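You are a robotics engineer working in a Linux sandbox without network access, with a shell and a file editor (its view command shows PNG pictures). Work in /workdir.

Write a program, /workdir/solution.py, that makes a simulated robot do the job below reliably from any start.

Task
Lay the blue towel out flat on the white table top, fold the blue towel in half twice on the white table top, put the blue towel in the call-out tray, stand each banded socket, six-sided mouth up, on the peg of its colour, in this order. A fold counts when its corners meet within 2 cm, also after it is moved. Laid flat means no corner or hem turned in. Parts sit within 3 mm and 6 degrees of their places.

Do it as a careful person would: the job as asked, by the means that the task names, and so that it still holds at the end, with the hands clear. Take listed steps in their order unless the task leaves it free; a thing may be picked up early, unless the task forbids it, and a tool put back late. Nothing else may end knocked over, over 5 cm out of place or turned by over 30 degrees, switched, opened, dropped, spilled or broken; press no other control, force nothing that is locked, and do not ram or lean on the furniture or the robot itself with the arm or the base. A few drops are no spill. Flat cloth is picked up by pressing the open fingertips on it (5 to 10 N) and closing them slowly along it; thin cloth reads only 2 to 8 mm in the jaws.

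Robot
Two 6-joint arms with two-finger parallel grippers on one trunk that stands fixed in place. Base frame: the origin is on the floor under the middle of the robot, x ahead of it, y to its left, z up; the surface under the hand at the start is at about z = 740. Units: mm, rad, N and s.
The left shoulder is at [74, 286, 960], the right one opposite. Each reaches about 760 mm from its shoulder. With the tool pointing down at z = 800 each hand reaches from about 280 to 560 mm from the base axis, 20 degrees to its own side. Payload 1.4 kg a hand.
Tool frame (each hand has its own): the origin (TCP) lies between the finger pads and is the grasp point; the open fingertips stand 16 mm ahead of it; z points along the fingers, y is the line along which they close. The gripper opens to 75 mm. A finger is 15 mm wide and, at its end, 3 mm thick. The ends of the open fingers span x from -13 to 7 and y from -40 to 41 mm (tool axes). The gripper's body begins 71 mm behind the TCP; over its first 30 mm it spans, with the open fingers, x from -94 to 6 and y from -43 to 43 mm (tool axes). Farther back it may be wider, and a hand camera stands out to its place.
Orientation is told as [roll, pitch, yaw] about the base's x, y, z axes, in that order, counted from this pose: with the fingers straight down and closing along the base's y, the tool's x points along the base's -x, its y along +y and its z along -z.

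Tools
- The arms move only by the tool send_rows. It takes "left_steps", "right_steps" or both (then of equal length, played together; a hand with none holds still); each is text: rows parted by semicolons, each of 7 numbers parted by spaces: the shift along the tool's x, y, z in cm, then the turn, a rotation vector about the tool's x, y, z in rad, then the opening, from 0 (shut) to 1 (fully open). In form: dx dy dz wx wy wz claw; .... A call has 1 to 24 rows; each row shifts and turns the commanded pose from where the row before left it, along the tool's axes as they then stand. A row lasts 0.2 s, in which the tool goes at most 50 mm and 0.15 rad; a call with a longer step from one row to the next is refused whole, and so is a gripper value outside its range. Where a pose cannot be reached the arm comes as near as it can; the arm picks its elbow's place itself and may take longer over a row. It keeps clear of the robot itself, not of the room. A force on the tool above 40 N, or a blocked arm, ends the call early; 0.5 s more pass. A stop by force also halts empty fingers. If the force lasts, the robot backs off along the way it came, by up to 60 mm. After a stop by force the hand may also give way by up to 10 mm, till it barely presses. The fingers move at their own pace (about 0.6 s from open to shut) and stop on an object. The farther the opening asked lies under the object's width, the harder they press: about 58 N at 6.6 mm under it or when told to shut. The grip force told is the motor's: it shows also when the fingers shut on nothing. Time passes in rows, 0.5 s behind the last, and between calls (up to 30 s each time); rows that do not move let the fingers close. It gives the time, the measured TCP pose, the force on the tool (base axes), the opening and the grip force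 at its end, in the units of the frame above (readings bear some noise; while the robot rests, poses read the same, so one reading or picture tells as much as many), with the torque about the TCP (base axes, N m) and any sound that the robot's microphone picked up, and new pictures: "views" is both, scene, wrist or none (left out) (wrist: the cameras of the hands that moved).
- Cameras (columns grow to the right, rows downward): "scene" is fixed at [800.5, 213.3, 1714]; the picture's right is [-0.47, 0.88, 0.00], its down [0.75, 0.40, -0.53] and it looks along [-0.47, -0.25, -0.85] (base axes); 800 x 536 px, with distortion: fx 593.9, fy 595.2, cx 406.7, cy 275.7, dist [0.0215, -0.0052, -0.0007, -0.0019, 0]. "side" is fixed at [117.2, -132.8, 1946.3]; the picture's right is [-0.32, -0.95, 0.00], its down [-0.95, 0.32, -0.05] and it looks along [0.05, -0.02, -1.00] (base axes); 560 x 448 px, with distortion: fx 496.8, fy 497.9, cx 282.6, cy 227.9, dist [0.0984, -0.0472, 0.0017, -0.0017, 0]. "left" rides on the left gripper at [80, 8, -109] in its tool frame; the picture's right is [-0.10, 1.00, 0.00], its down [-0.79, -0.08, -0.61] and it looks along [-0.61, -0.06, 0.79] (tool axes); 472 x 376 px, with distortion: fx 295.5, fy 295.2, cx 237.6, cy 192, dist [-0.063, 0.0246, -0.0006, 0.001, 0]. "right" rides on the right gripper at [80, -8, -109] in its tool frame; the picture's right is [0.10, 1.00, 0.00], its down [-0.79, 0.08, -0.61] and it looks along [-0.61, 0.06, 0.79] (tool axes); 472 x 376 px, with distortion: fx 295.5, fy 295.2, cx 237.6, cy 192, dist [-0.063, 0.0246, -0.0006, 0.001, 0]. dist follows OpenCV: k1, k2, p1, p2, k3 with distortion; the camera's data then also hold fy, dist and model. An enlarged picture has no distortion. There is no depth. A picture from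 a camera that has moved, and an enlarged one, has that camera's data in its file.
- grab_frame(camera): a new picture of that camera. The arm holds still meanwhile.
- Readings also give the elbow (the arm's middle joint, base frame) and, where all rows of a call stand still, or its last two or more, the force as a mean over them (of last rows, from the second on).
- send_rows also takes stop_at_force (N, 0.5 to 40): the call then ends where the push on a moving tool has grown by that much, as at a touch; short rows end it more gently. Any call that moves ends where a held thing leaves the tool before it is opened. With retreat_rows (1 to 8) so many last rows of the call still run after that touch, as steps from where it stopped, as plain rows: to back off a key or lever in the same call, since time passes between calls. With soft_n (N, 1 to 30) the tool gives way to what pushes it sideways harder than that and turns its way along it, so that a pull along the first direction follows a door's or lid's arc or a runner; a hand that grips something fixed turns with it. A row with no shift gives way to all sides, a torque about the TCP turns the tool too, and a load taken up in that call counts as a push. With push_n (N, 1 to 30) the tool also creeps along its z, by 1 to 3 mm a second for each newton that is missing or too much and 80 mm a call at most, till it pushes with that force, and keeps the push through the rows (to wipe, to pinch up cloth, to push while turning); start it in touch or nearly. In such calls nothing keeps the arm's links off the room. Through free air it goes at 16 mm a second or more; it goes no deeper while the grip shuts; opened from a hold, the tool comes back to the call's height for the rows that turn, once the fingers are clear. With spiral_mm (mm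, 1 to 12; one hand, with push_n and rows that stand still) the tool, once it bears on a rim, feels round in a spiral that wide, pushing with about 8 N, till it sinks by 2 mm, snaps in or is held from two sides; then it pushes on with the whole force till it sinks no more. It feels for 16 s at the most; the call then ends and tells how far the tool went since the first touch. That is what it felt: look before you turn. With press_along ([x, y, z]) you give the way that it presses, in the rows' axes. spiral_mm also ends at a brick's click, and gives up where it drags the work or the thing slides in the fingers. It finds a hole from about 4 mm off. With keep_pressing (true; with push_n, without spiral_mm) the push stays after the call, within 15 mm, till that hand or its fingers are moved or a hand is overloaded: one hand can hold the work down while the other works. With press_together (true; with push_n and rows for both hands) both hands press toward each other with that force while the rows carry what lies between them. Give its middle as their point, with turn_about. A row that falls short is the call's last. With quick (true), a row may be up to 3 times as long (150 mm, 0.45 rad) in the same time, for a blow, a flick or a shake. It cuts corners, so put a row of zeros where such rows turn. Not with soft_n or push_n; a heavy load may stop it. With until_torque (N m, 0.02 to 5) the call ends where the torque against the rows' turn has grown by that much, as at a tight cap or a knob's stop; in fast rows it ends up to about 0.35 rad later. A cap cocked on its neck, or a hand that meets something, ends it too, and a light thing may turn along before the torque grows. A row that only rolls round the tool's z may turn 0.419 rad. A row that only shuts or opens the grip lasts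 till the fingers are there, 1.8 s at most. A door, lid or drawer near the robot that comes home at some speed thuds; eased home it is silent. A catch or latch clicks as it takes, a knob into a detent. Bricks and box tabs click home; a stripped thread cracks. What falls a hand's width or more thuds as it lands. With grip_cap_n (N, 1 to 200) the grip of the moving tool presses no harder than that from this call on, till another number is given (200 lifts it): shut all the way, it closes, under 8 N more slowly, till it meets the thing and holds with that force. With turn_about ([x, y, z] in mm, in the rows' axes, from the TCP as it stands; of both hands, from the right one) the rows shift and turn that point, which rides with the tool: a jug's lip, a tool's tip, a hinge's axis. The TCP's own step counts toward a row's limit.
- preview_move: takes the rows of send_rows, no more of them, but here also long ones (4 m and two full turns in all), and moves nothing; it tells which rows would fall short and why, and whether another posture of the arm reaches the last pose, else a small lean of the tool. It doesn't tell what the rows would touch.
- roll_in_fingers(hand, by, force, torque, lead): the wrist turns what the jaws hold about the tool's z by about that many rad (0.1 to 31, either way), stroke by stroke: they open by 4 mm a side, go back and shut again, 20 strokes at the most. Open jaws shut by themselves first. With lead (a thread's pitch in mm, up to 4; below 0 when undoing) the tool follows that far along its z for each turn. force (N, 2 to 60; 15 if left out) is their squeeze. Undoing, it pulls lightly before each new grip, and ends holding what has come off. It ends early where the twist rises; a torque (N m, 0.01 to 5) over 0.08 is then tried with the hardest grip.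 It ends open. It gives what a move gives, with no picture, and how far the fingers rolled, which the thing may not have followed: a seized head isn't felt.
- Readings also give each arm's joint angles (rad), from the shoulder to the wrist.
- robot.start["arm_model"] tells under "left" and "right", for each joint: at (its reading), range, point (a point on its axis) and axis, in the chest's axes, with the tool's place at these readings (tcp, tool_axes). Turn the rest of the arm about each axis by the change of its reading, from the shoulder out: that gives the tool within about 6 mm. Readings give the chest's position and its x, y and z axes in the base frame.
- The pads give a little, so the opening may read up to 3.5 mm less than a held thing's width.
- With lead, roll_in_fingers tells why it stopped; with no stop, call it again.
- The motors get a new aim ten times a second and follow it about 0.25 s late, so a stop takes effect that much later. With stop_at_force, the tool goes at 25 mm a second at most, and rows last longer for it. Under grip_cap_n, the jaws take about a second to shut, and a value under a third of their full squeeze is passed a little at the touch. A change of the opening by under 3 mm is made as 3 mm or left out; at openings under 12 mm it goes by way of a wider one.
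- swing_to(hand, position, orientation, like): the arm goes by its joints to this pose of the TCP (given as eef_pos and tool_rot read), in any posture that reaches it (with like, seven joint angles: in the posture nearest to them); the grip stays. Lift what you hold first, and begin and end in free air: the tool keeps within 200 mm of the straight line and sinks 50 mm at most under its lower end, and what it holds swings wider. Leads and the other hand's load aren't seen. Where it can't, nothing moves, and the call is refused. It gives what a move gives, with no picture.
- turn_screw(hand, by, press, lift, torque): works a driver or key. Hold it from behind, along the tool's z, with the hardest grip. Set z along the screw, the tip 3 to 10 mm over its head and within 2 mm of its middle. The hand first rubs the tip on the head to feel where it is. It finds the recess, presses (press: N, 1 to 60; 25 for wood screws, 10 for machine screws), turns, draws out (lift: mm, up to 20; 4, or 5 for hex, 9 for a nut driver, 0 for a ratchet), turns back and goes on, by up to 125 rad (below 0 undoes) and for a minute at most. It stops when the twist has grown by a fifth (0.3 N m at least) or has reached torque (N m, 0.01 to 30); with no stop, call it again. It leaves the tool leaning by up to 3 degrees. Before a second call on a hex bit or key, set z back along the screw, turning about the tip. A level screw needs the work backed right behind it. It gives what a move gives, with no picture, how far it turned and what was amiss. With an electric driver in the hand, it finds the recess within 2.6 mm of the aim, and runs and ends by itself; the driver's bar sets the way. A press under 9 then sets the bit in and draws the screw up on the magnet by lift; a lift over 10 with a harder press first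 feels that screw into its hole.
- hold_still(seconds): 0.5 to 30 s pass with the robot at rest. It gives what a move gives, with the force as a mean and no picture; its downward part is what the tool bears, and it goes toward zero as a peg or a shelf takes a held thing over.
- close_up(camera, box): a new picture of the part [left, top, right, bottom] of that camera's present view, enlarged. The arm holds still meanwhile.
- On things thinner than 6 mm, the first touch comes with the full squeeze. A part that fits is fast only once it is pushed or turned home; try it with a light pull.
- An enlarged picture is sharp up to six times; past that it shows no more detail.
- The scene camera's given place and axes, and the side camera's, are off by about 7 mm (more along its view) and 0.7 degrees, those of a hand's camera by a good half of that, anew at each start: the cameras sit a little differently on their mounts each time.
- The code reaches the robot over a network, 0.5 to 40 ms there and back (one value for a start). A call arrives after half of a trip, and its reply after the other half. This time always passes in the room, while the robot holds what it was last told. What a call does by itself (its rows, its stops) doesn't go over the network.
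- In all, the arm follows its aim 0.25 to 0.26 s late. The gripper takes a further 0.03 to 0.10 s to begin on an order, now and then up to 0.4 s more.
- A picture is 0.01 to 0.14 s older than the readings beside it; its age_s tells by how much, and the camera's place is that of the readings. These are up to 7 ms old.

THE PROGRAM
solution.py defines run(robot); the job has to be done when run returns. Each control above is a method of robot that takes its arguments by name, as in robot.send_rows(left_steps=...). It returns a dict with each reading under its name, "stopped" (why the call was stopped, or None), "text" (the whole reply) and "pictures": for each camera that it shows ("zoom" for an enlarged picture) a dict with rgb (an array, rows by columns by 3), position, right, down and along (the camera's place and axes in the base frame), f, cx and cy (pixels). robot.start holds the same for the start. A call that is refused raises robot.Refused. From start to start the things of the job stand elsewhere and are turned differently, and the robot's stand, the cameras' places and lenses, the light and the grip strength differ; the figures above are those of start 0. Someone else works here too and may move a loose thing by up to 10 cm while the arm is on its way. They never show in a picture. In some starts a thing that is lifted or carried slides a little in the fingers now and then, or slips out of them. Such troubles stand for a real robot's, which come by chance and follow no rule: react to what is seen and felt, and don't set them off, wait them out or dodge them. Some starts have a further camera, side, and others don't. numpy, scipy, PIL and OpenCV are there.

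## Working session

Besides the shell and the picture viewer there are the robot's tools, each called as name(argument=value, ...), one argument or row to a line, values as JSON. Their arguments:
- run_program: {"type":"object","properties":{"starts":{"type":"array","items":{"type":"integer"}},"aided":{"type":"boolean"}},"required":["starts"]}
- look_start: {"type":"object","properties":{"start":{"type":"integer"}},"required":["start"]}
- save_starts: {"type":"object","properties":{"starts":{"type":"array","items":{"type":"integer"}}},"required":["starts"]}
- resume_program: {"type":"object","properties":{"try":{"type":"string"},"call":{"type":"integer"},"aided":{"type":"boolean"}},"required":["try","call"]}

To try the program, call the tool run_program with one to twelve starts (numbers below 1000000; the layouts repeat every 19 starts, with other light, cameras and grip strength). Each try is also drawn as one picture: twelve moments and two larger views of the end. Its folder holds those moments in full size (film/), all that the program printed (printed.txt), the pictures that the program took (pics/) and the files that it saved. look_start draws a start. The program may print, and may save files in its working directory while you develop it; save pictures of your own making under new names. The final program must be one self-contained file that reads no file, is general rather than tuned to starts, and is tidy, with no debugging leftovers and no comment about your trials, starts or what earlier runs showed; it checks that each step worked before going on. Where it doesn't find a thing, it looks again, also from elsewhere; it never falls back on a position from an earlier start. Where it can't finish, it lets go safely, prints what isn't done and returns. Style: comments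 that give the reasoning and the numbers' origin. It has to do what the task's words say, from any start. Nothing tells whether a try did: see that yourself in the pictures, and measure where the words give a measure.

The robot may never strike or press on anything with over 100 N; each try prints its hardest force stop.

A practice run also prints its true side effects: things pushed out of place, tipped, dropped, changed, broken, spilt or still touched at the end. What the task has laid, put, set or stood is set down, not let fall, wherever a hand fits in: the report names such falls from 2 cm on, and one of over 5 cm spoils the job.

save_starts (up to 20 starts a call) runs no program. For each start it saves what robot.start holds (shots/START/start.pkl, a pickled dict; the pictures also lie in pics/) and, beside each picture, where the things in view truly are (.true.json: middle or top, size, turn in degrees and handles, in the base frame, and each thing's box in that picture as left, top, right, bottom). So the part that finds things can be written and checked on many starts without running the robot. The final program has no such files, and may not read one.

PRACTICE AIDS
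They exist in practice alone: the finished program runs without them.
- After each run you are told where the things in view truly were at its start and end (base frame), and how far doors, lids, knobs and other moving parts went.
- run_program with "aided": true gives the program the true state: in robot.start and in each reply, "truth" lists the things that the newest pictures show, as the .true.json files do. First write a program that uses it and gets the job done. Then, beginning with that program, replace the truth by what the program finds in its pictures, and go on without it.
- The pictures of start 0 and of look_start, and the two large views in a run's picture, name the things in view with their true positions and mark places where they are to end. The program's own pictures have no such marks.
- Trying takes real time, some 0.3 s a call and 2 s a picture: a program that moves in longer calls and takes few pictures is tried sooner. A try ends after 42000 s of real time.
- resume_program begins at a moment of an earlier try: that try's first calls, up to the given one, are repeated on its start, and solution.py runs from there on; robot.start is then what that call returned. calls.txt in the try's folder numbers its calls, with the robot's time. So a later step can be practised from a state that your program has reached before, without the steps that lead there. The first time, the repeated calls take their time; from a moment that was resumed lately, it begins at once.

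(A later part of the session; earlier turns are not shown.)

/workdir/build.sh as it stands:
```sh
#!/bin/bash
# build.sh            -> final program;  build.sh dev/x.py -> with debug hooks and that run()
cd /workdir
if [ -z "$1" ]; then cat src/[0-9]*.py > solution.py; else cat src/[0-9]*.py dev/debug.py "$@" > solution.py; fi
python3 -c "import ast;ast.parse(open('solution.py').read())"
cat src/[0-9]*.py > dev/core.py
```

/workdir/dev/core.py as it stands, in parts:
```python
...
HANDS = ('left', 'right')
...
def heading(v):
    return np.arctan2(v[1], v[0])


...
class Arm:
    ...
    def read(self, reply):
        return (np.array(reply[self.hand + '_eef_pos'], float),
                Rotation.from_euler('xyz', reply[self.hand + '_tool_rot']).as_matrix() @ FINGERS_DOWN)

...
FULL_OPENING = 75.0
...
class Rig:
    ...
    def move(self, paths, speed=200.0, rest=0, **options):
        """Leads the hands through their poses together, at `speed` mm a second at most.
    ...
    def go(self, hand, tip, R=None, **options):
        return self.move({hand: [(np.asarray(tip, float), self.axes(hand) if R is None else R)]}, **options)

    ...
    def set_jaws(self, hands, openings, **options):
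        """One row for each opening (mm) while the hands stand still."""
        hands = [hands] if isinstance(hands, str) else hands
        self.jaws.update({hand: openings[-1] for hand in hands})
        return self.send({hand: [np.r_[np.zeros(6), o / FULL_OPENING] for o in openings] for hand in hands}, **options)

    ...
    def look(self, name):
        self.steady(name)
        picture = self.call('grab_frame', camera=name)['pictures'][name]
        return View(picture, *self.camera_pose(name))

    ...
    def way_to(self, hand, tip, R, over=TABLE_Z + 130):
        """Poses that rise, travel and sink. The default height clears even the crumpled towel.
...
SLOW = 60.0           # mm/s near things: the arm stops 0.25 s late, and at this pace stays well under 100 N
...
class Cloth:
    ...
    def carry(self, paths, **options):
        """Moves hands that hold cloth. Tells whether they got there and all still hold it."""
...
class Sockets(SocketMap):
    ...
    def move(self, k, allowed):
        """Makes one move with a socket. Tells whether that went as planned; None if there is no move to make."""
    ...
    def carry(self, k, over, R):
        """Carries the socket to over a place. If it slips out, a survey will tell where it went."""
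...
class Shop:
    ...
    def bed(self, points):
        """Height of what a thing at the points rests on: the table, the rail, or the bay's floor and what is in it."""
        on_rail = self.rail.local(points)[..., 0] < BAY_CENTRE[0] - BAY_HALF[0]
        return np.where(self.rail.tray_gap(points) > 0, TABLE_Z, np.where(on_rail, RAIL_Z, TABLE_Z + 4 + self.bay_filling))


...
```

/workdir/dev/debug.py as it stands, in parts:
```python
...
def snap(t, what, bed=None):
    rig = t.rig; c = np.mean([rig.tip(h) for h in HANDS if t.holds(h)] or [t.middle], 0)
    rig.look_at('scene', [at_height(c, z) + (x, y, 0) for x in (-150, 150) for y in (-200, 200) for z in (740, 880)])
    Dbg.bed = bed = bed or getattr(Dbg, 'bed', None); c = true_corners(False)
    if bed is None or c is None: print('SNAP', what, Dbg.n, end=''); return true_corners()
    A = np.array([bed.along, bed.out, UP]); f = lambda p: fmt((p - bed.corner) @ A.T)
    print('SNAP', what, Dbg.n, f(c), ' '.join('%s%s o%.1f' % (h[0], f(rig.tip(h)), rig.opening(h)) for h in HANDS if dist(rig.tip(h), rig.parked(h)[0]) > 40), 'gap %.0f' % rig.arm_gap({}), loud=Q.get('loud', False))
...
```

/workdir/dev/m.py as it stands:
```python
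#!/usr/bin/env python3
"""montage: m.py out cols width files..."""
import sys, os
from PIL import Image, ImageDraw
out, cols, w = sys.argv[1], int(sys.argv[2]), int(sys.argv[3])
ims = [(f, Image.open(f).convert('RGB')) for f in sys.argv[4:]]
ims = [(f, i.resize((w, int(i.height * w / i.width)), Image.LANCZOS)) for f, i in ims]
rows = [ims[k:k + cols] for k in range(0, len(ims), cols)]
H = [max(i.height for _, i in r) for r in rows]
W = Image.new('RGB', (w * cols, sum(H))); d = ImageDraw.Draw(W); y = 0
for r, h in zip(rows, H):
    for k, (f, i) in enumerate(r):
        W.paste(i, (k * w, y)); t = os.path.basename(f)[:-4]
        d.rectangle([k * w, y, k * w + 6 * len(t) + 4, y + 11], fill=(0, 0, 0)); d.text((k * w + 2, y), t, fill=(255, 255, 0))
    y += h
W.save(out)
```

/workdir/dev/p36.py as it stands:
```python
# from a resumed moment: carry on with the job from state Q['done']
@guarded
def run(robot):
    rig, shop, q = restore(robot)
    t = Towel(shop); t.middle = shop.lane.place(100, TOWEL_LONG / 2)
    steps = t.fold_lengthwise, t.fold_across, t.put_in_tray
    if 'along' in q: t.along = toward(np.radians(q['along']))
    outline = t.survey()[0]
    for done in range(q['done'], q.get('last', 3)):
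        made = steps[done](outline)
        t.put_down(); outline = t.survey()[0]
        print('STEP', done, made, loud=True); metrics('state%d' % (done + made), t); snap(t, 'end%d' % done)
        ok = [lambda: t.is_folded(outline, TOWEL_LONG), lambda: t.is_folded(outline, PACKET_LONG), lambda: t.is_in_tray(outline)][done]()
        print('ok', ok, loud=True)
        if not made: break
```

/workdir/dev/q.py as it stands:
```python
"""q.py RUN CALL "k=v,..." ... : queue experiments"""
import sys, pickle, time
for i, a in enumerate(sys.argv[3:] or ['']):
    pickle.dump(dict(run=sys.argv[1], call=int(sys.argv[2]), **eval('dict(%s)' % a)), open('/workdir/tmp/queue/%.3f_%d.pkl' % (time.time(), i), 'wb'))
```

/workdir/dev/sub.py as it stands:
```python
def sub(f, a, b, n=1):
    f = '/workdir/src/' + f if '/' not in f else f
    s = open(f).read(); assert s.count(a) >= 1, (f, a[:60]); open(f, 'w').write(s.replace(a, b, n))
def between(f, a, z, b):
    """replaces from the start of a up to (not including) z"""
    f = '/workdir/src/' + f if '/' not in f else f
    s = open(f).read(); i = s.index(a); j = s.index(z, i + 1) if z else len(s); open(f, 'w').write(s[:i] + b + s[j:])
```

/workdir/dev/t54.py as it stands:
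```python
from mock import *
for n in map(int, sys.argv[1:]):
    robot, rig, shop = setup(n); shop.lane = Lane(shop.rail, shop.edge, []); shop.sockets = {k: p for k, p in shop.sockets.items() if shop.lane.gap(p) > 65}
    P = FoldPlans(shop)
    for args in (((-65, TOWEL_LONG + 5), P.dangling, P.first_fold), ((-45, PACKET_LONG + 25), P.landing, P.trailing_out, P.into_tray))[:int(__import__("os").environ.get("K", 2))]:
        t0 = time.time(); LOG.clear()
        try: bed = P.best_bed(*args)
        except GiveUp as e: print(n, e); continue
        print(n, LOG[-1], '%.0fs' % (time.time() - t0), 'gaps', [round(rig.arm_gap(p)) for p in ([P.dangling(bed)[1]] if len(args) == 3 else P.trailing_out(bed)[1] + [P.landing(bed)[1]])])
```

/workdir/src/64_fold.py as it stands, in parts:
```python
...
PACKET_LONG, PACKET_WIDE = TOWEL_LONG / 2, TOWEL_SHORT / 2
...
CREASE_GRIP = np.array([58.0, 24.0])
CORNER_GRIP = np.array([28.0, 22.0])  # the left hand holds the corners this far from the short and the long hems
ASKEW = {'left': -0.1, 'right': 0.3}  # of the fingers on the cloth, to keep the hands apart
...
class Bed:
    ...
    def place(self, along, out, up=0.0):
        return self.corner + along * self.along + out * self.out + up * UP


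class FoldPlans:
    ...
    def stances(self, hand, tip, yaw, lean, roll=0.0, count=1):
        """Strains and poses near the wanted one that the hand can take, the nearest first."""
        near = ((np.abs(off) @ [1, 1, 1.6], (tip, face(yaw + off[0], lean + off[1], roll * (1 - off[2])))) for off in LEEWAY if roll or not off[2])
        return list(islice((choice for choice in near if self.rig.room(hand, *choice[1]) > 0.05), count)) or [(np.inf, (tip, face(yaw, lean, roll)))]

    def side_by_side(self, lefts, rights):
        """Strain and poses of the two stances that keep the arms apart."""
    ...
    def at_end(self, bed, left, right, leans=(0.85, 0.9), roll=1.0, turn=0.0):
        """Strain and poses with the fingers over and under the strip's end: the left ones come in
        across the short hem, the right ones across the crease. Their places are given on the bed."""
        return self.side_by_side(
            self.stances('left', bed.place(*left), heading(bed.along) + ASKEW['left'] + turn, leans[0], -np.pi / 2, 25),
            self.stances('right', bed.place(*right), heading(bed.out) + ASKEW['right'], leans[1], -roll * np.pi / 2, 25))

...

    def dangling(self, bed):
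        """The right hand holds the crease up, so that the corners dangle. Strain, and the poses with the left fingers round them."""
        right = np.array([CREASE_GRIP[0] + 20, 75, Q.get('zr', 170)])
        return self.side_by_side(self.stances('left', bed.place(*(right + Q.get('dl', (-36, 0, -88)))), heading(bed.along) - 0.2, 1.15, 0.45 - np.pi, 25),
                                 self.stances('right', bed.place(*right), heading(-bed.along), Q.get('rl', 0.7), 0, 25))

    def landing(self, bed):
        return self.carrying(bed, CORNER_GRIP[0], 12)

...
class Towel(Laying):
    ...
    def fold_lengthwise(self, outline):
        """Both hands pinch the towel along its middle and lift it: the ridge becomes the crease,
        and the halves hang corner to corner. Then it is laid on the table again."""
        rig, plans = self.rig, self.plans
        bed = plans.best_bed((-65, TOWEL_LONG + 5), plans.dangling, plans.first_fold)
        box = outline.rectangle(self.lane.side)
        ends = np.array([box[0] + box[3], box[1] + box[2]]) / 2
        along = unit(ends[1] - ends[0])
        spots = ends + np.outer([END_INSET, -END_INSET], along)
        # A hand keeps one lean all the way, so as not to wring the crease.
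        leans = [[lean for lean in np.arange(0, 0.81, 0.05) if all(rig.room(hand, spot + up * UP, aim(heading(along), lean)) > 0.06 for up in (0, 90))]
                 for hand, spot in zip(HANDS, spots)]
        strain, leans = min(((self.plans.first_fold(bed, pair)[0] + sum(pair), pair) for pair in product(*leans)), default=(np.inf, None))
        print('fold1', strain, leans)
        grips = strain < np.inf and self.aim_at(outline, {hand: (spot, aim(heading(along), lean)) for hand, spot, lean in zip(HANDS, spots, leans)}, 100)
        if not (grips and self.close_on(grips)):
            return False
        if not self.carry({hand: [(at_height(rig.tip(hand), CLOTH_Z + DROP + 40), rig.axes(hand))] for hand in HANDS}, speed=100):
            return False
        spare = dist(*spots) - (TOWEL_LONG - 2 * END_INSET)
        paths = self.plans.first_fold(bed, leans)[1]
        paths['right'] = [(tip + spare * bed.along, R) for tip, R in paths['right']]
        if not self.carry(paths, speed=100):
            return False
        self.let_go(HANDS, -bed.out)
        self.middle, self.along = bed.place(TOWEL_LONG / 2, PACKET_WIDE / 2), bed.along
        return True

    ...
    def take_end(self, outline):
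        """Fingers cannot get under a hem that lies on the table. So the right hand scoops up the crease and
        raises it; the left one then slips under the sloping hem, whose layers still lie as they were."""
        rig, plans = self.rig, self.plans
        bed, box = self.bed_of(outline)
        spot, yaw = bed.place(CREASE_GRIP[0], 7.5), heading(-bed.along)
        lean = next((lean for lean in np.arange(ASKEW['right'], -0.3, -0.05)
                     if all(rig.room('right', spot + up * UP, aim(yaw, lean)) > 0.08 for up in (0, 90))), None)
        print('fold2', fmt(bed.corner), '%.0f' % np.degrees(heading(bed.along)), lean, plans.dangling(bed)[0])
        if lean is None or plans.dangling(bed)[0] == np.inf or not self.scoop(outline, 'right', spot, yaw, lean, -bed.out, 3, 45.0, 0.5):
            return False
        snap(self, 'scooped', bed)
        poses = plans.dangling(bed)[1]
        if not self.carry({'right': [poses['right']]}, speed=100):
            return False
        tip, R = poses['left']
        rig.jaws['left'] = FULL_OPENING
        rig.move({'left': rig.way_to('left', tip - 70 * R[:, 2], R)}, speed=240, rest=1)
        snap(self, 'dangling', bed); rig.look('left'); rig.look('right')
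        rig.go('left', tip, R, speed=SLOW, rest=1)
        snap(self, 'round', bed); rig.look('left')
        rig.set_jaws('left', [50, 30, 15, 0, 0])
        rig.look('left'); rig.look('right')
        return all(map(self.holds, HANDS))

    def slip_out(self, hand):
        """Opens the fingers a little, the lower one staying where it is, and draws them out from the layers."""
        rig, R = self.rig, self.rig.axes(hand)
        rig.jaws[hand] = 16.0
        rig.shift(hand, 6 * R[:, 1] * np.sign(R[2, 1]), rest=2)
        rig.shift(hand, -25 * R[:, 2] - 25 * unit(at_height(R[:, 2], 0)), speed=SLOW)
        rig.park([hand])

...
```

View /tmp/o.png

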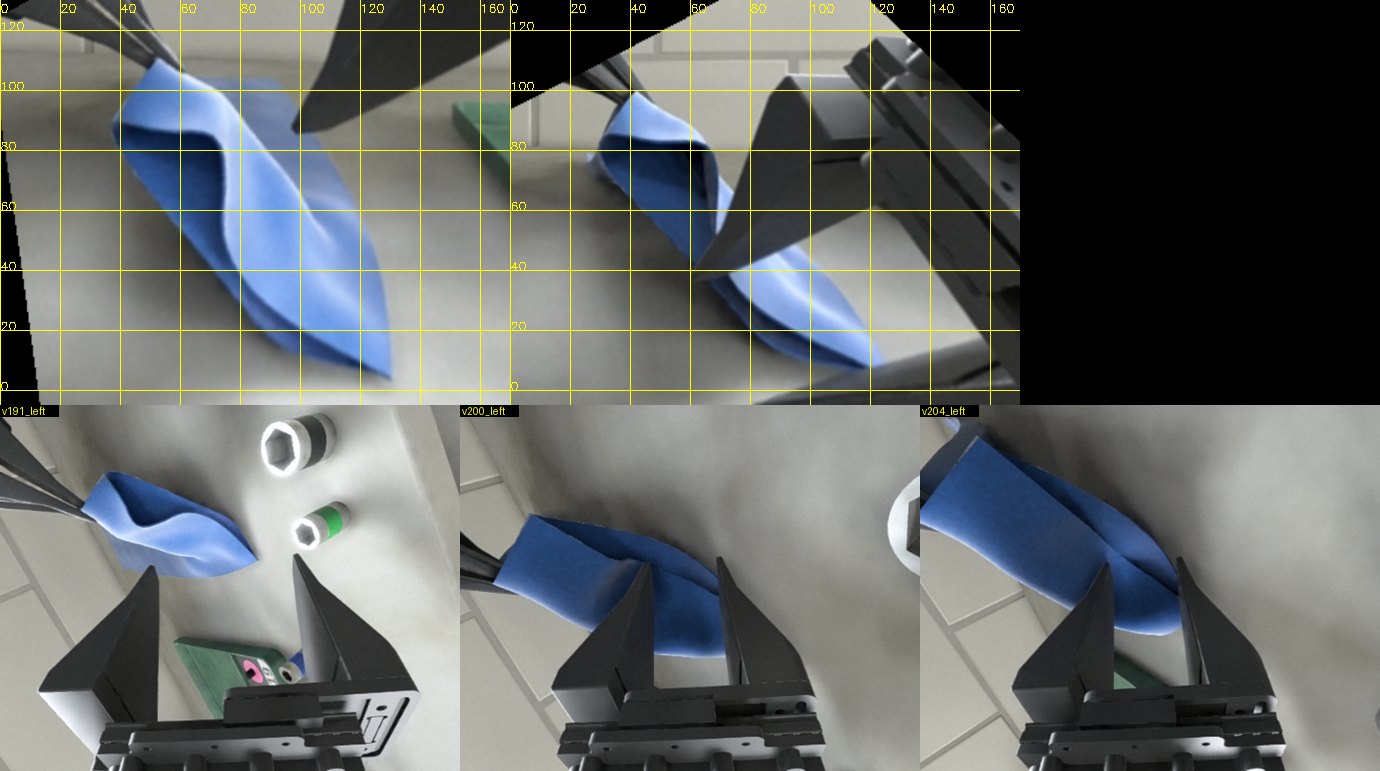

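```bash
cd /workdir/dev; cat > /tmp/e.py <<'EOF'
from sub import *
between('64_fold.py', "    def dangling(self, bed):", "    def landing(self, bed):", '''    def ramp(self, bed):
        """The right hand holds the crease up, so that only the last 30 mm of the short hem lie on the table.
        Strain, and the poses with the left fingers round the sloping hem, and with its corners drawn up to them."""
        lifted = self.stances('right', bed.place(CREASE_GRIP[0] + 3, 55, 88), heading(bed.out) + ASKEW['right'], 0.9, -0.4 * np.pi, 25)
        astride = self.side_by_side(self.stances('left', bed.place(CORNER_GRIP[0], 82, 38), heading(bed.along) - 0.2, 0.85, -0.75 * np.pi, 25), lifted)
        drawn = self.at_end(bed, (CORNER_GRIP[0], 92, 24), (CREASE_GRIP[0], 92 - PACKET_WIDE + CORNER_GRIP[1] + CREASE_GRIP[1], 42))
        return max(astride[0], drawn[0]), astride[1], drawn[1]

''')
between('64_fold.py', "        poses = plans.dangling(bed)[1]", "    def slip_out(self, hand):", '''        _, astride, drawn = plans.ramp(bed)
        if not self.carry({'right': [astride['right']]}, speed=100):
            return False
        tip, R = astride['left']
        rig.jaws['left'] = FULL_OPENING
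        rig.move({'left': rig.way_to('left', tip - 70 * R[:, 2], R)}, speed=240, rest=1)
        snap(self, 'ramp', bed); rig.look('left')
        rig.go('left', tip, R, speed=SLOW, rest=1)
        snap(self, 'round', bed); rig.look('left')
        rig.set_jaws('left', [55, 35, 20, 14, 14])
        snap(self, 'near', bed); rig.look('left')
        rig.move({hand: [pose] for hand, pose in drawn.items()}, speed=SLOW, rest=1)
        snap(self, 'drawn', bed); rig.look('left')
        rig.set_jaws('left', [0, 0])
        rig.look('left'); rig.look('right')
        return all(map(self.holds, HANDS))

''')
p='/workdir/src/64_fold.py'; s=open(p).read(); s=s.replace('plans.dangling','plans.ramp'); open(p,'w').write(s)
EOF
PYTHONPATH=. python3 /tmp/e.py; sed -i 's/\[P.dangling(bed)\[1\]\]/P.ramp(bed)[1:]/; s/P.dangling/P.ramp/' t54.py; cd ..; ./build.sh dev/p36.py; cd dev; K=1 python3 t54.py 0 7 5 11; python3 q.py 065_start7 150 "done=0,last=2,loud=True"
```

```text
0 bed 1.27 [318,-189,740] -85 [0.8,0.47] 2s gaps [76, 75]
7 bed 1.00 [285,-189,740] -55 [0.7,0.3] 7s gaps [70, 76]
5 bed 1.68 [285,-190,740] -85 [1.35,0.33] 8s gaps [70, 78]
11 bed 0.52 [315,60,740] -85 [0.52,0.0] 13s gaps [69, 70]
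```

resume_program(
  try="065_start7",
  call=150,
  aided=true,
)

```text
start 7: the program ran to its end; ended at 451 s after 97 calls; force stops 0; side effects: none; picture: runs/095_start7/film.png
truly, at the start (base frame, mm): blue towel middle [397.0, -260.0, 768.0], its own corners [[517.0, -193.0, 741.0], [432.0, -250.0, 741.0], [251.0, -316.0, 741.0], [350.0, -186.0, 741.0]], 20% lying open; white table top top [304.0, -474.0, 740.0], turned 45.0 degrees; call-out tray top [678.0, -70.0, 744.0], turned -135.0 degrees; red banded socket middle [430.0, 8.0, 755.0], turned -157.0 degrees; blue banded socket middle [424.0, -40.0, 755.0], turned -175.0 degrees; green banded socket middle [297.0, -60.0, 755.0], turned 97.0 degrees; yellow banded socket middle [515.0, 65.0, 755.0], turned 95.0 degrees; purple banded socket middle [566.0, 163.0, 755.0], turned -68.0 degrees; orange banded socket middle [576.0, 218.0, 755.0], turned 37.0 degrees; white banded socket middle [487.0, 116.0, 755.0], turned -174.0 degrees; black banded socket middle [262.0, -85.0, 755.0], turned -33.0 degrees; pink banded socket middle [656.0, 210.0, 755.0], turned -67.0 degrees
truly, at the end (base frame, mm): blue towel middle [331.0, -271.0, 746.0], its own corners [[298.0, -140.0, 741.0], [332.0, -168.0, 741.0], [434.0, -168.0, 743.0], [436.0, -171.0, 741.0]], 34% lying open; white table top top [304.0, -474.0, 740.0], turned 45.0 degrees; call-out tray top [678.0, -70.0, 744.0], turned -135.0 degrees; red banded socket middle [430.0, 8.0, 755.0], turned -157.0 degrees; blue banded socket middle [424.0, -40.0, 755.0], turned -175.0 degrees; green banded socket middle [297.0, -60.0, 755.0], turned 97.0 degrees; yellow banded socket middle [515.0, 65.0, 755.0], turned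 95.0 degrees; purple banded socket middle [566.0, 163.0, 755.0], turned -68.0 degrees; orange banded socket middle [576.0, 218.0, 755.0], turned 37.0 degrees; white banded socket middle [487.0, 116.0, 755.0], turned -174.0 degrees; black banded socket middle [262.0, -85.0, 755.0], turned -33.0 degrees; pink banded socket middle [656.0, 210.0, 755.0], turned -67.0 degrees; folded orange t-shirt middle [-190.0, -785.0, 769.0], turned -134.0 degrees; folded orange t-shirt middle [-174.0, -793.0, 749.0], turned -136.0 degrees
EXP {'run': '065_start7', 'call': 150, 'done': 0, 'last': 2, 'loud': True}
STEP 0 True
RES state1 t348 #175 open 0.51 d01 10 d23 5 d03 438 d12 437 d02 442 d13 432
ok True
SNAP scooped 187 [[433,142,1],[426,148,3],[2,151,2],[5,149,1]] r[58,30,31] o2.0 gap 539
SNAP ramp 190 [[430,136,1],[424,142,3],[-12,140,1],[-8,135,1]] l[-25,105,81] o75.1 r[60,56,88] o2.0 gap 119
SNAP round 194 [[430,136,1],[424,142,3],[-12,140,1],[-8,135,1]] l[32,81,47] o74.5 r[60,56,88] o2.0 gap 62
SNAP near 198 [[429,135,1],[423,142,3],[-12,129,1],[-5,129,1]] l[29,79,38] o14.5 r[60,56,88] o2.0 gap 68
SNAP drawn 202 [[421,140,1],[414,146,3],[13,112,24],[18,113,16]] l[27,90,23] o14.5 r[59,-6,45] o2.0 gap 77
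SNAP taken 209 [[421,140,1],[414,146,3],[16,111,29],[23,112,24]] l[27,91,23] o2.0 r[59,-6,45] o2.0 gap 78
SNAP way0 211 [[311,328,1],[302,330,3],[-24,136,76],[-19,141,70]] l[-6,125,70] o2.0 r[69,50,63] o2.0 gap 83
SNAP way1 213 [[267,289,1],[258,290,3],[-15,141,201],[-8,147,196]] l[3,132,196] o2.0 r[78,58,184] o2.0 gap 106
SNAP way2 215 [[67,64,43],[78,92,49],[-10,142,455],[-4,146,452]] l[6,135,451] o2.0 r[75,53,432] o2.0 gap 108
SNAP way3 217 [[-45,20,44],[-29,43,49],[-59,140,453],[-51,141,449]] l[-49,123,450] o2.0 r[-26,25,433] o2.0 gap 106
SNAP way4 219 [[-49,20,6],[-33,41,11],[-60,140,414],[-51,140,410]] l[-51,124,411] o2.0 r[-32,24,396] o2.0 gap 103
SNAP way5 221 [[-32,30,1],[7,47,1],[12,140,373],[22,140,369]] l[22,124,369] o2.0 r[42,22,354] o2.0 gap 107
SNAP way6 223 [[-16,20,1],[17,49,1],[99,143,298],[108,143,295]] l[109,127,297] o2.0 r[132,26,276] o2.0 gap 114
SNAP way7 225 [[-15,20,1],[18,49,1],[193,134,210],[201,138,208]] l[208,124,210] o2.0 r[222,23,197] o2.0 gap 75
SNAP at145 227 [[-15,20,1],[17,49,1],[139,145,147],[149,146,143]] l[151,128,144] o2.0 r[176,26,139] o2.0 gap 85
SNAP at90 229 [[-15,20,1],[17,49,1],[79,139,95],[86,141,89]] l[88,123,90] o2.0 r[121,23,86] o2.0 gap 76
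SNAP at50 231 [[-15,20,1],[17,49,1],[36,141,54],[43,142,48]] l[45,124,49] o2.0 r[73,25,54] o2.0 gap 67
SNAP at12 236 [[-18,17,1],[13,49,1],[20,145,23],[26,146,16]] l[29,128,16] o2.0 r[58,23,18] o2.0 gap 70
STEP 1 True
RES state2 t451 #246 open 0.34 d01 44 d23 4 d03 141 d12 102 d02 139 d13 104
SNAP end1 247 [[-18,16,1],[13,48,1],[21,149,3],[24,151,1]]  gap 640
ok False
```

```bash
cd /workdir/runs/095_start7; python3 ../../dev/m.py /tmp/o.png 3 520 v209_scene.png v213_scene.png v215_scene.png v217_scene.png v223_scene.png v247_scene.png
```

```text
(no output)
```

View /tmp/o.png

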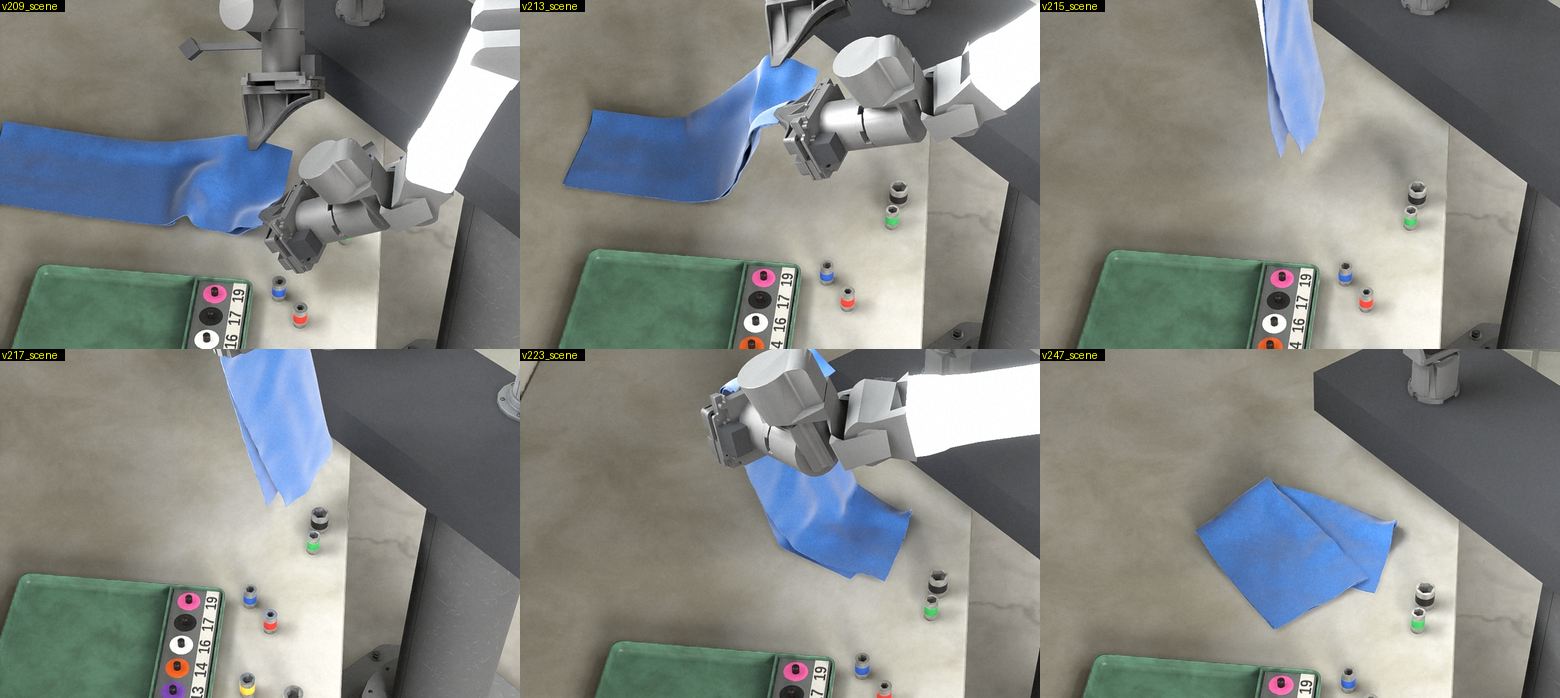

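```bash
cd /workdir/runs/095_start7; ls v2[0-3]*{left,right}.png v19*left.png | tr '\n' ' '; python3 ../../dev/m.py /tmp/o.png 3 500 v200_left.png v204_left.png v207_left.png v208_right.png v233_left.png v234_right.png
```

```text
v192_left.png v196_left.png v200_left.png v204_left.png v207_left.png v208_right.png v233_left.png v234_right.png 
```

View /tmp/o.png

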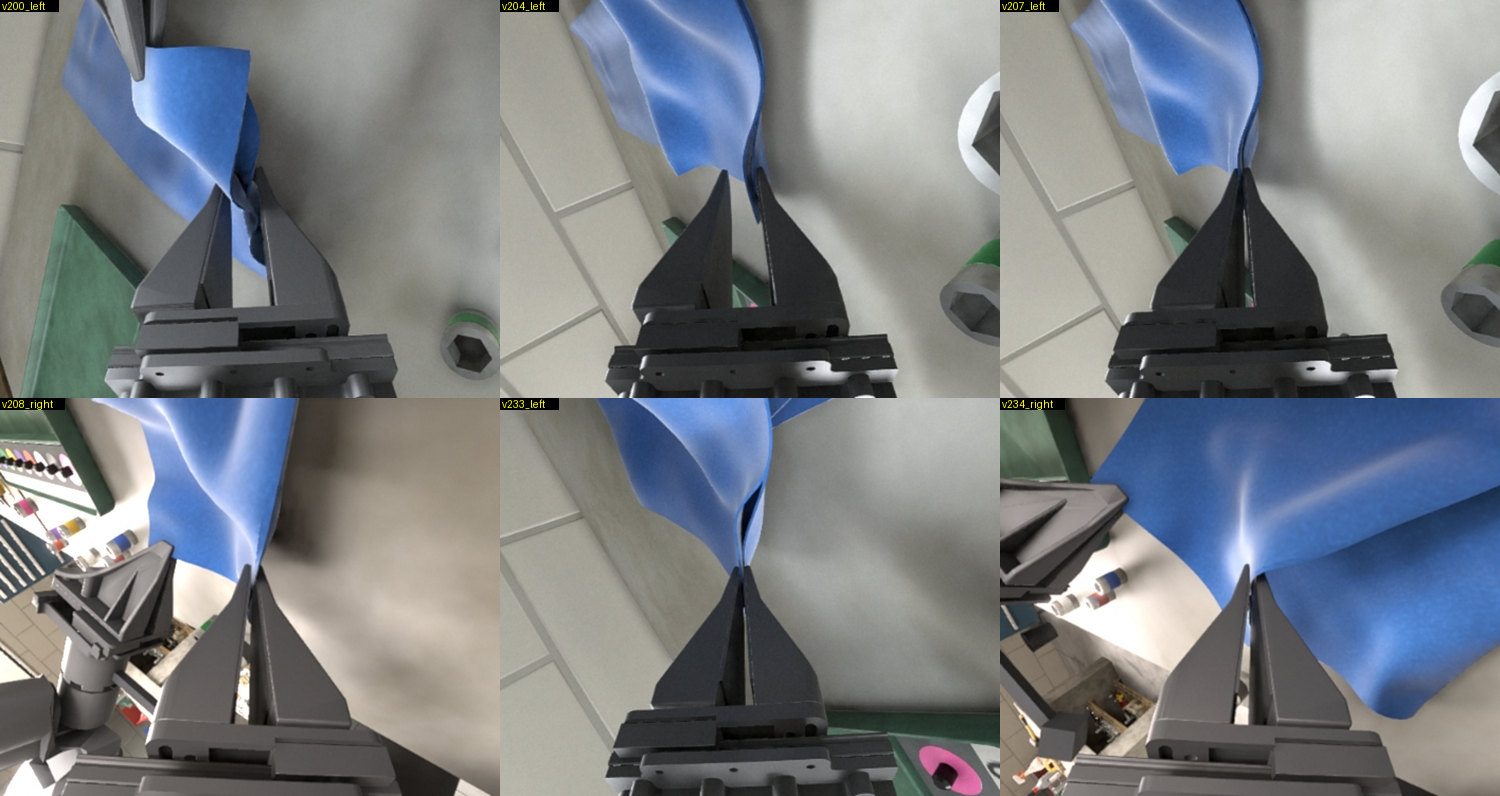

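```bash
cd /workdir
cat src/20_view.py | sed -n 1,80p; sed -n 1,179p src/50_outline.py
```

```text
# ----------------------------------------------------------------------------------------------
# Pictures
# ----------------------------------------------------------------------------------------------

class View:
    """A picture with its lens and its camera's pose (the reported one, unless another is given)."""

    def __init__(self, picture, p=None, R=None):
        self.picture = picture
        self.rgb = picture['rgb']
        self.size = np.array(self.rgb.shape[1::-1])
        self.focal = np.array([picture['f'], picture.get('fy', picture['f'])])
        self.centre = np.array([picture['cx'], picture['cy']])
        self.lens = np.asarray(picture.get('dist', np.zeros(5)), float)
        if R is None:
            p = np.array(picture['position'], float)
            R = Rotation.from_matrix(np.stack([picture[k] for k in ('right', 'down', 'along')], 1)).as_matrix()
        self.p, self.R = p, R

    def moved(self, step, about):
        """The same picture as if taken from a pose shifted by step[:3] and turned by step[3:]."""
        Q = rot(step[3:])
        return View(self.picture, about + Q @ (self.p - about) + step[:3], Q @ self.R)

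    def pixels(self, points):
        d = (np.asarray(points, float) - self.p) @ self.R
        z = np.maximum(d[..., 2], 1.0)
        x, y = d[..., 0] / z, d[..., 1] / z
        if self.lens.any():
            k1, k2, p1, p2, _ = self.lens
            r2 = np.minimum(x * x + y * y, 1.5)  # the polynomial folds back far outside the picture
            k = 1 + k1 * r2 + k2 * r2 * r2
            x, y = x * k + 2 * p1 * x * y + p2 * (r2 + 2 * x * x), y * k + p1 * (r2 + 2 * y * y) + 2 * p2 * x * y
        return np.stack([x, y], -1) * self.focal + self.centre

    def shows(self, points, border=0):
        uv = self.pixels(points)
        return ((uv >= border) & (uv <= self.size - 1 - border)).all(-1)

    def rays(self, pixels):
        xy = (np.asarray(pixels, float) - self.centre) / self.focal
        if self.lens.any():
            xy = cv2.undistortPoints(xy.reshape(-1, 1, 2), np.eye(3), self.lens).reshape(xy.shape)
        return np.concatenate([xy, np.ones_like(xy[..., :1])], -1) @ self.R.T

    def on_level(self, pixels, z):
        """Where the pixels' rays meet the level plane at height z."""
        d = self.rays(pixels)
        return self.p + d * ((z - self.p[2]) / np.minimum(d[..., 2], -1e-3))[..., None]

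    def sample(self, points, image=None):
        """The image's values (colours, unless another image is given) at points; NaN outside."""
        uv = self.pixels(points).astype(np.float32)
        count = uv.size // 2
        grid = np.pad(uv.reshape(-1, 2), ((0, 1000 - count % 1000), (0, 0))).reshape(-1, 1000, 2)  # remap wants a picture's shape
        image = np.asarray(self.rgb if image is None else image, np.float32)
        out = cv2.remap(image, grid, None, cv2.INTER_LINEAR, borderValue=(np.nan,) * 4)
        return out.reshape((-1,) + image.shape[2:])[:count].reshape(uv.shape[:-1] + image.shape[2:])


class Plan:
    """A square grid on a level plane, for pictures resampled as seen from straight above."""

    def __init__(self, centre, half, cell):
        self.cell = cell
        self.count = int(2 * half / cell) + 1
        self.origin = np.asarray(centre, float) - [half, half, 0]

    def points(self):
        steps = np.arange(self.count) * self.cell
        x, y = np.meshgrid(steps, steps)
        return self.origin + np.stack([x, y, np.zeros_like(x)], -1)

    def place(self, cells):
        return at_height(np.asarray(cells, float) * self.cell + self.origin[:2], self.origin[2])

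    def cells(self, points):
        return (np.asarray(points, float)[..., :2] - self.origin[:2]) / self.cell


# ----------------------------------------------------------------------------------------------
# The towel's outline on the table
# ----------------------------------------------------------------------------------------------

TOWEL_LONG, TOWEL_SHORT = 432.0, 294.0  # measured on the flat towel
TOWEL_DIAGONAL = np.hypot(TOWEL_LONG, TOWEL_SHORT)
TOWEL_AREA = TOWEL_LONG * TOWEL_SHORT
CLOTH_Z = TABLE_Z + 2.0


def balanced(view, blur):
    """The picture's logarithm, without the colour cast that its grey parts show."""
    light = np.log(cv2.GaussianBlur(view.rgb.astype(np.float32), (0, 0), blur) + 6)
    cast = light - light[..., 2:]
    grey = (np.abs(cast) < [0.35, 0.2, 1]).all(-1) & (light[..., 1] > np.log(50))
    return light - np.median(cast[grey], 0) if grey.any() else light


def blueness(view):
    """About 0.5 on the towel, 0.25 in its sheen and 0 on the table."""
    r, g, b = np.moveaxis(balanced(view, 0.7), -1, 0)
    return np.minimum(0.55 * (b - r), 1.2 * (b - g))


class Corner:
    """A point that juts out of the outline. `trust` tells how much it looks like a true corner."""

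    def __init__(self, point, sides, trust):
        self.point, self.sides, self.trust = point, sides, trust


class Outline:
    """The blue patch nearest to a place, as one view shows it on the table."""

    def __init__(self, view, near, half, tray, least_area=8000.0):
        self.view = view
        self.plan = Plan(at_height(near, CLOTH_Z), half, 1.0)
        points = self.plan.points()
        values = view.sample(points, blueness(view))
        blue = cv2.morphologyEx(np.uint8((np.nan_to_num(values) > 0.17) & ~tray(points)), cv2.MORPH_OPEN, np.ones((3, 3), np.uint8))
        patches = [c[:, 0] for c in cv2.findContours(blue, cv2.RETR_EXTERNAL, cv2.CHAIN_APPROX_NONE)[0]
                   if cv2.contourArea(c) > least_area]
        self.found = bool(patches)
        if not self.found:
            return
        patch = min(patches, key=lambda c: dist(self.plan.place(c), near).min())
        self.mask = cv2.fillPoly(np.zeros_like(blue), [patch], 1)
        self.depths = cv2.distanceTransform(np.pad(self.mask, 1), cv2.DIST_L2, 5)[1:-1, 1:-1]
        self.area = float(self.mask.sum())
        rim = self.plan.place(patch)
        length = np.r_[0, np.cumsum(dist(rim, np.roll(rim, -1, 0)))]
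        closed = np.vstack([rim, rim[:1]])
        self.rim = np.stack([np.interp(np.arange(0, length[-1], 1.05), length, c) for c in closed.T], 1)  # about 1 mm apart
        self.middle = self.plan.place(np.argwhere(self.mask).mean(0)[::-1])

    def depth(self, points):
        """How far inside the outline the points lie."""
        cells = self.plan.cells(points)
        return ndimage.map_coordinates(self.depths, [cells[..., 1], cells[..., 0]], order=1)

    def extreme(self, direction):
        return self.rim[(self.rim @ direction).argmax()]

    def corners(self):
        """A true corner is a sharp right angle between straight hems; the end of a fold seldom is."""
        rim = ndimage.gaussian_filter1d(self.rim, 1.0, axis=0, mode='wrap')
        before, after = np.roll(rim, 22, 0) - rim, np.roll(rim, -22, 0) - rim
        angle = np.arccos(np.clip((before * after).sum(1) / np.linalg.norm(before, axis=1) / np.linalg.norm(after, axis=1), -1, 1))
        tips = np.flatnonzero((angle == ndimage.minimum_filter1d(angle, 35, mode='wrap')) & (angle < 2.5)
                              & (self.depth(rim + (before + after) / 3) > 0.5))
        corners = []
        for tip in tips:
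            lines = [rim[(tip + way * np.arange(5, 36)) % len(rim)] for way in (-1, 1)]
            sides = [unit(line[-8:].mean(0) - line[:8].mean(0)) for line in lines]
            bow = sum(np.cross(line - line.mean(0), side)[:, 2].std() for line, side in zip(lines, sides))
            along = np.linalg.lstsq(np.stack([sides[0], -sides[1]], 1), lines[1].mean(0) - lines[0].mean(0), rcond=None)[0]
            apex = lines[0].mean(0) + along[0] * sides[0]
            blunt = dist(apex, self.rim).min()
            skew = np.degrees(np.arcsin(np.clip(sides[0] @ sides[1], -1, 1)))
            trust = 1 / (1 + (skew / 14) ** 2 + (bow / 1.5) ** 2 + (blunt / 4) ** 2)
            corners.append(Corner(apex if blunt < 4 else rim[tip], sides, trust))
        return corners

    def hem_evidence(self, corner, held):
        """The share of the way from a corner to a held one along which a hem can be followed.

        A hem shows as the outline, or as a thin dark line where it lies on cloth; under cloth it does not show.
        """
        way = unit(at_height(held - corner, 0))
        along, across = np.arange(0, dist(held, corner) - 110), np.arange(-60.0, 61)  # the grip crumples the rest
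        points = corner + along[:, None, None] * way + across[:, None] * np.cross(UP, way)
        light = np.log(10 + np.nan_to_num(self.view.sample(points))[..., 2])
        line = ndimage.gaussian_filter(light, (2.5, 1.5), order=(0, 2))
        depth = self.depth(points)
        grain = np.median(np.abs(line[depth > 5])) + 1e-6 if (depth > 5).any() else 1.0
        shown = np.where(depth > 5, np.clip(line / grain / 3 - 0.7, 0, 1), depth > 0)
        best = np.where(np.abs(across) < 8, 0.0, -np.inf)
        for row in shown[:len(shown) // 4 * 4].reshape(-1, 4, len(across)).mean(1):  # the path may veer by 2 mm in 4
            best = row + ndimage.grey_dilation(best, structure=-0.12 * np.abs(np.arange(-2, 3)))
        return best.max() / (len(along) // 4)

    def rectangle(self, along):
        """Where the hems of a four-sided outline meet. The first side runs nearest to `along`, and the
        third corner lies to the left of it."""
        box = at_height(cv2.boxPoints(cv2.minAreaRect(self.rim[:, :2].astype(np.float32))), CLOTH_Z)
        if np.cross(box[1] - box[0], box[2] - box[1])[2] < 0:
            box = box[::-1]
        box = np.roll(box, -np.argmax([unit(b - a) @ along for a, b in zip(box, np.roll(box, -1, 0))]), 0)
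        corners = []
        for k, corner in enumerate(box):
            ways = unit(box[k - 1] - corner), unit(box[(k + 1) % 4] - corner)
            u, v = ((self.rim - corner) @ way for way in ways)
            hems = u[(v > 20) & (v < 75) & (u < v)], v[(u > 20) & (u < 75) & (v < u)]
            corners.append(corner + sum(way * (np.median(hem) if len(hem) else 0) for way, hem in zip(ways, hems)))
        return np.array(corners)

    def pinch_spot(self, near, R, opening, inset, free):
        """The spot nearest to a point where both fingertips stand `inset` inside the cloth, or None."""
        spots = Plan(at_height(near, CLOTH_Z), 100, 2.0).points().reshape(-1, 3)
        half = R[:, 1] * (opening + 3) / 2  # a fingertip is 3 mm thick and 15 wide
        wide = np.cross(R[:, 1], UP) * 7.5
        spots = spots[np.minimum.reduce([self.depth(spots + k * half + j * wide) for k in (-1, 0, 1) for j in (-1, 1)]) >= inset]
        behind = -R[:, 2] * 35 / -R[2, 2]  # where the fingers pass the height of a socket
        spots = spots[np.all([free(spots + k * half + j * behind) for k in (-1, 1) for j in (0, 1)], 0)]
        return spots[dist(spots, near).argmin()] if len(spots) else None

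    def as_seen(self, spot, view, clear):
        """Where a hand's camera shows a spot of this outline, or None if the towel has been moved."""
        rim = ndimage.gaussian_filter1d(self.rim, 3.0, axis=0, mode='wrap')
        normals = np.cross(np.roll(rim, -4, 0) - np.roll(rim, 4, 0), UP)[::4]
        rim, normals = rim[::4], normals / np.linalg.norm(normals, axis=1, keepdims=True)
        normals *= np.sign(np.mean(self.depth(rim - 4 * normals) - self.depth(rim + 4 * normals)))
        across = np.arange(-20, 20.1, 0.5)
        lines = rim[:, None] + normals[:, None] * across[:, None]
        shown = clear(lines).all(1) & (dist(rim, view.p) < 2 * (view.p[2] - CLOTH_Z))  # flatter sights are too unsure
        if shown.sum() < 20:
            return None
        rim, normals = rim[shown], normals[shown]
        profiles = np.nan_to_num(view.sample(lines[shown], blueness(view)))
        offset, fall = peak_of(-ndimage.gaussian_filter1d(profiles, 2.0, order=1, axis=1), across)
        found, nadir = rim + normals * offset[:, None], at_height(view.p, CLOTH_Z)
        spread = np.array([8.0, 8.0, 0.02, 0.025])  # shift, turn, and scale from an error in the camera's height

        def misfit(x):
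            placed = spot + (rim - spot) @ rot([0, 0, x[2]]).T + [x[0], x[1], 0]
            return np.r_[((nadir + (placed - nadir) * (1 + x[3]) - found) * normals).sum(1) * (fall > 0.01) / 2, x / spread]

        fit = least_squares(misfit, np.zeros(4), loss='soft_l1', x_scale=spread)
        agree = (np.abs(fit.fun[:-4]) < 2) & (fall > 0.01)
        print('as_seen', fmt(fit.x, 3), len(agree), '%.2f' % agree.mean())
        return spot + [fit.x[0], fit.x[1], 0] if agree.mean() > 0.6 else None


def lowest_point(views, held, clear_of_fingers):
    """The lowest point of the cloth that hangs from `held`, carved from a hand camera's views, or None.

    A single view gives no depth; the cloth is then taken to hang straight under the hand.
    """
    cell = 3.0
    points = Plan(at_height(held, 0), 135, cell).points() + np.arange(held[2] - 545, held[2] - 110, cell)[:, None, None, None] * UP
    cloth, seen = np.ones(points.shape[:-1], bool), 0
    for view in views:
        # The tip is often pale with sheen. So is a window, but not in the same place from all sides.
        blue = view.sample(points, cv2.dilate(np.float32(blueness(view) > 0.11), np.ones((5, 5), np.uint8)))
        clear = clear_of_fingers(view, points)
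        cloth &= ~clear | (blue > 0.5)
        seen = seen + clear
    if len(views) == 1:
        cloth &= np.abs((points - held) @ unit(at_height(held - views[0].p, 0))) < 6
    parts, count = ndimage.label(cloth & (seen >= min(len(views), 3)), np.ones((3, 3, 3)))
    if not count:
        return None
    sizes = np.bincount(parts.ravel())
    towel = points[(parts > 0) & (sizes[parts] > 0.1 * sizes[1:].max())]
    bottom = towel[:, 2].min()
    tip = towel[towel[:, 2].argmin()]
    return at_height(towel[(towel[:, 2] < bottom + 20) & (dist(towel, tip) < 25)].mean(0), bottom + cell)
```

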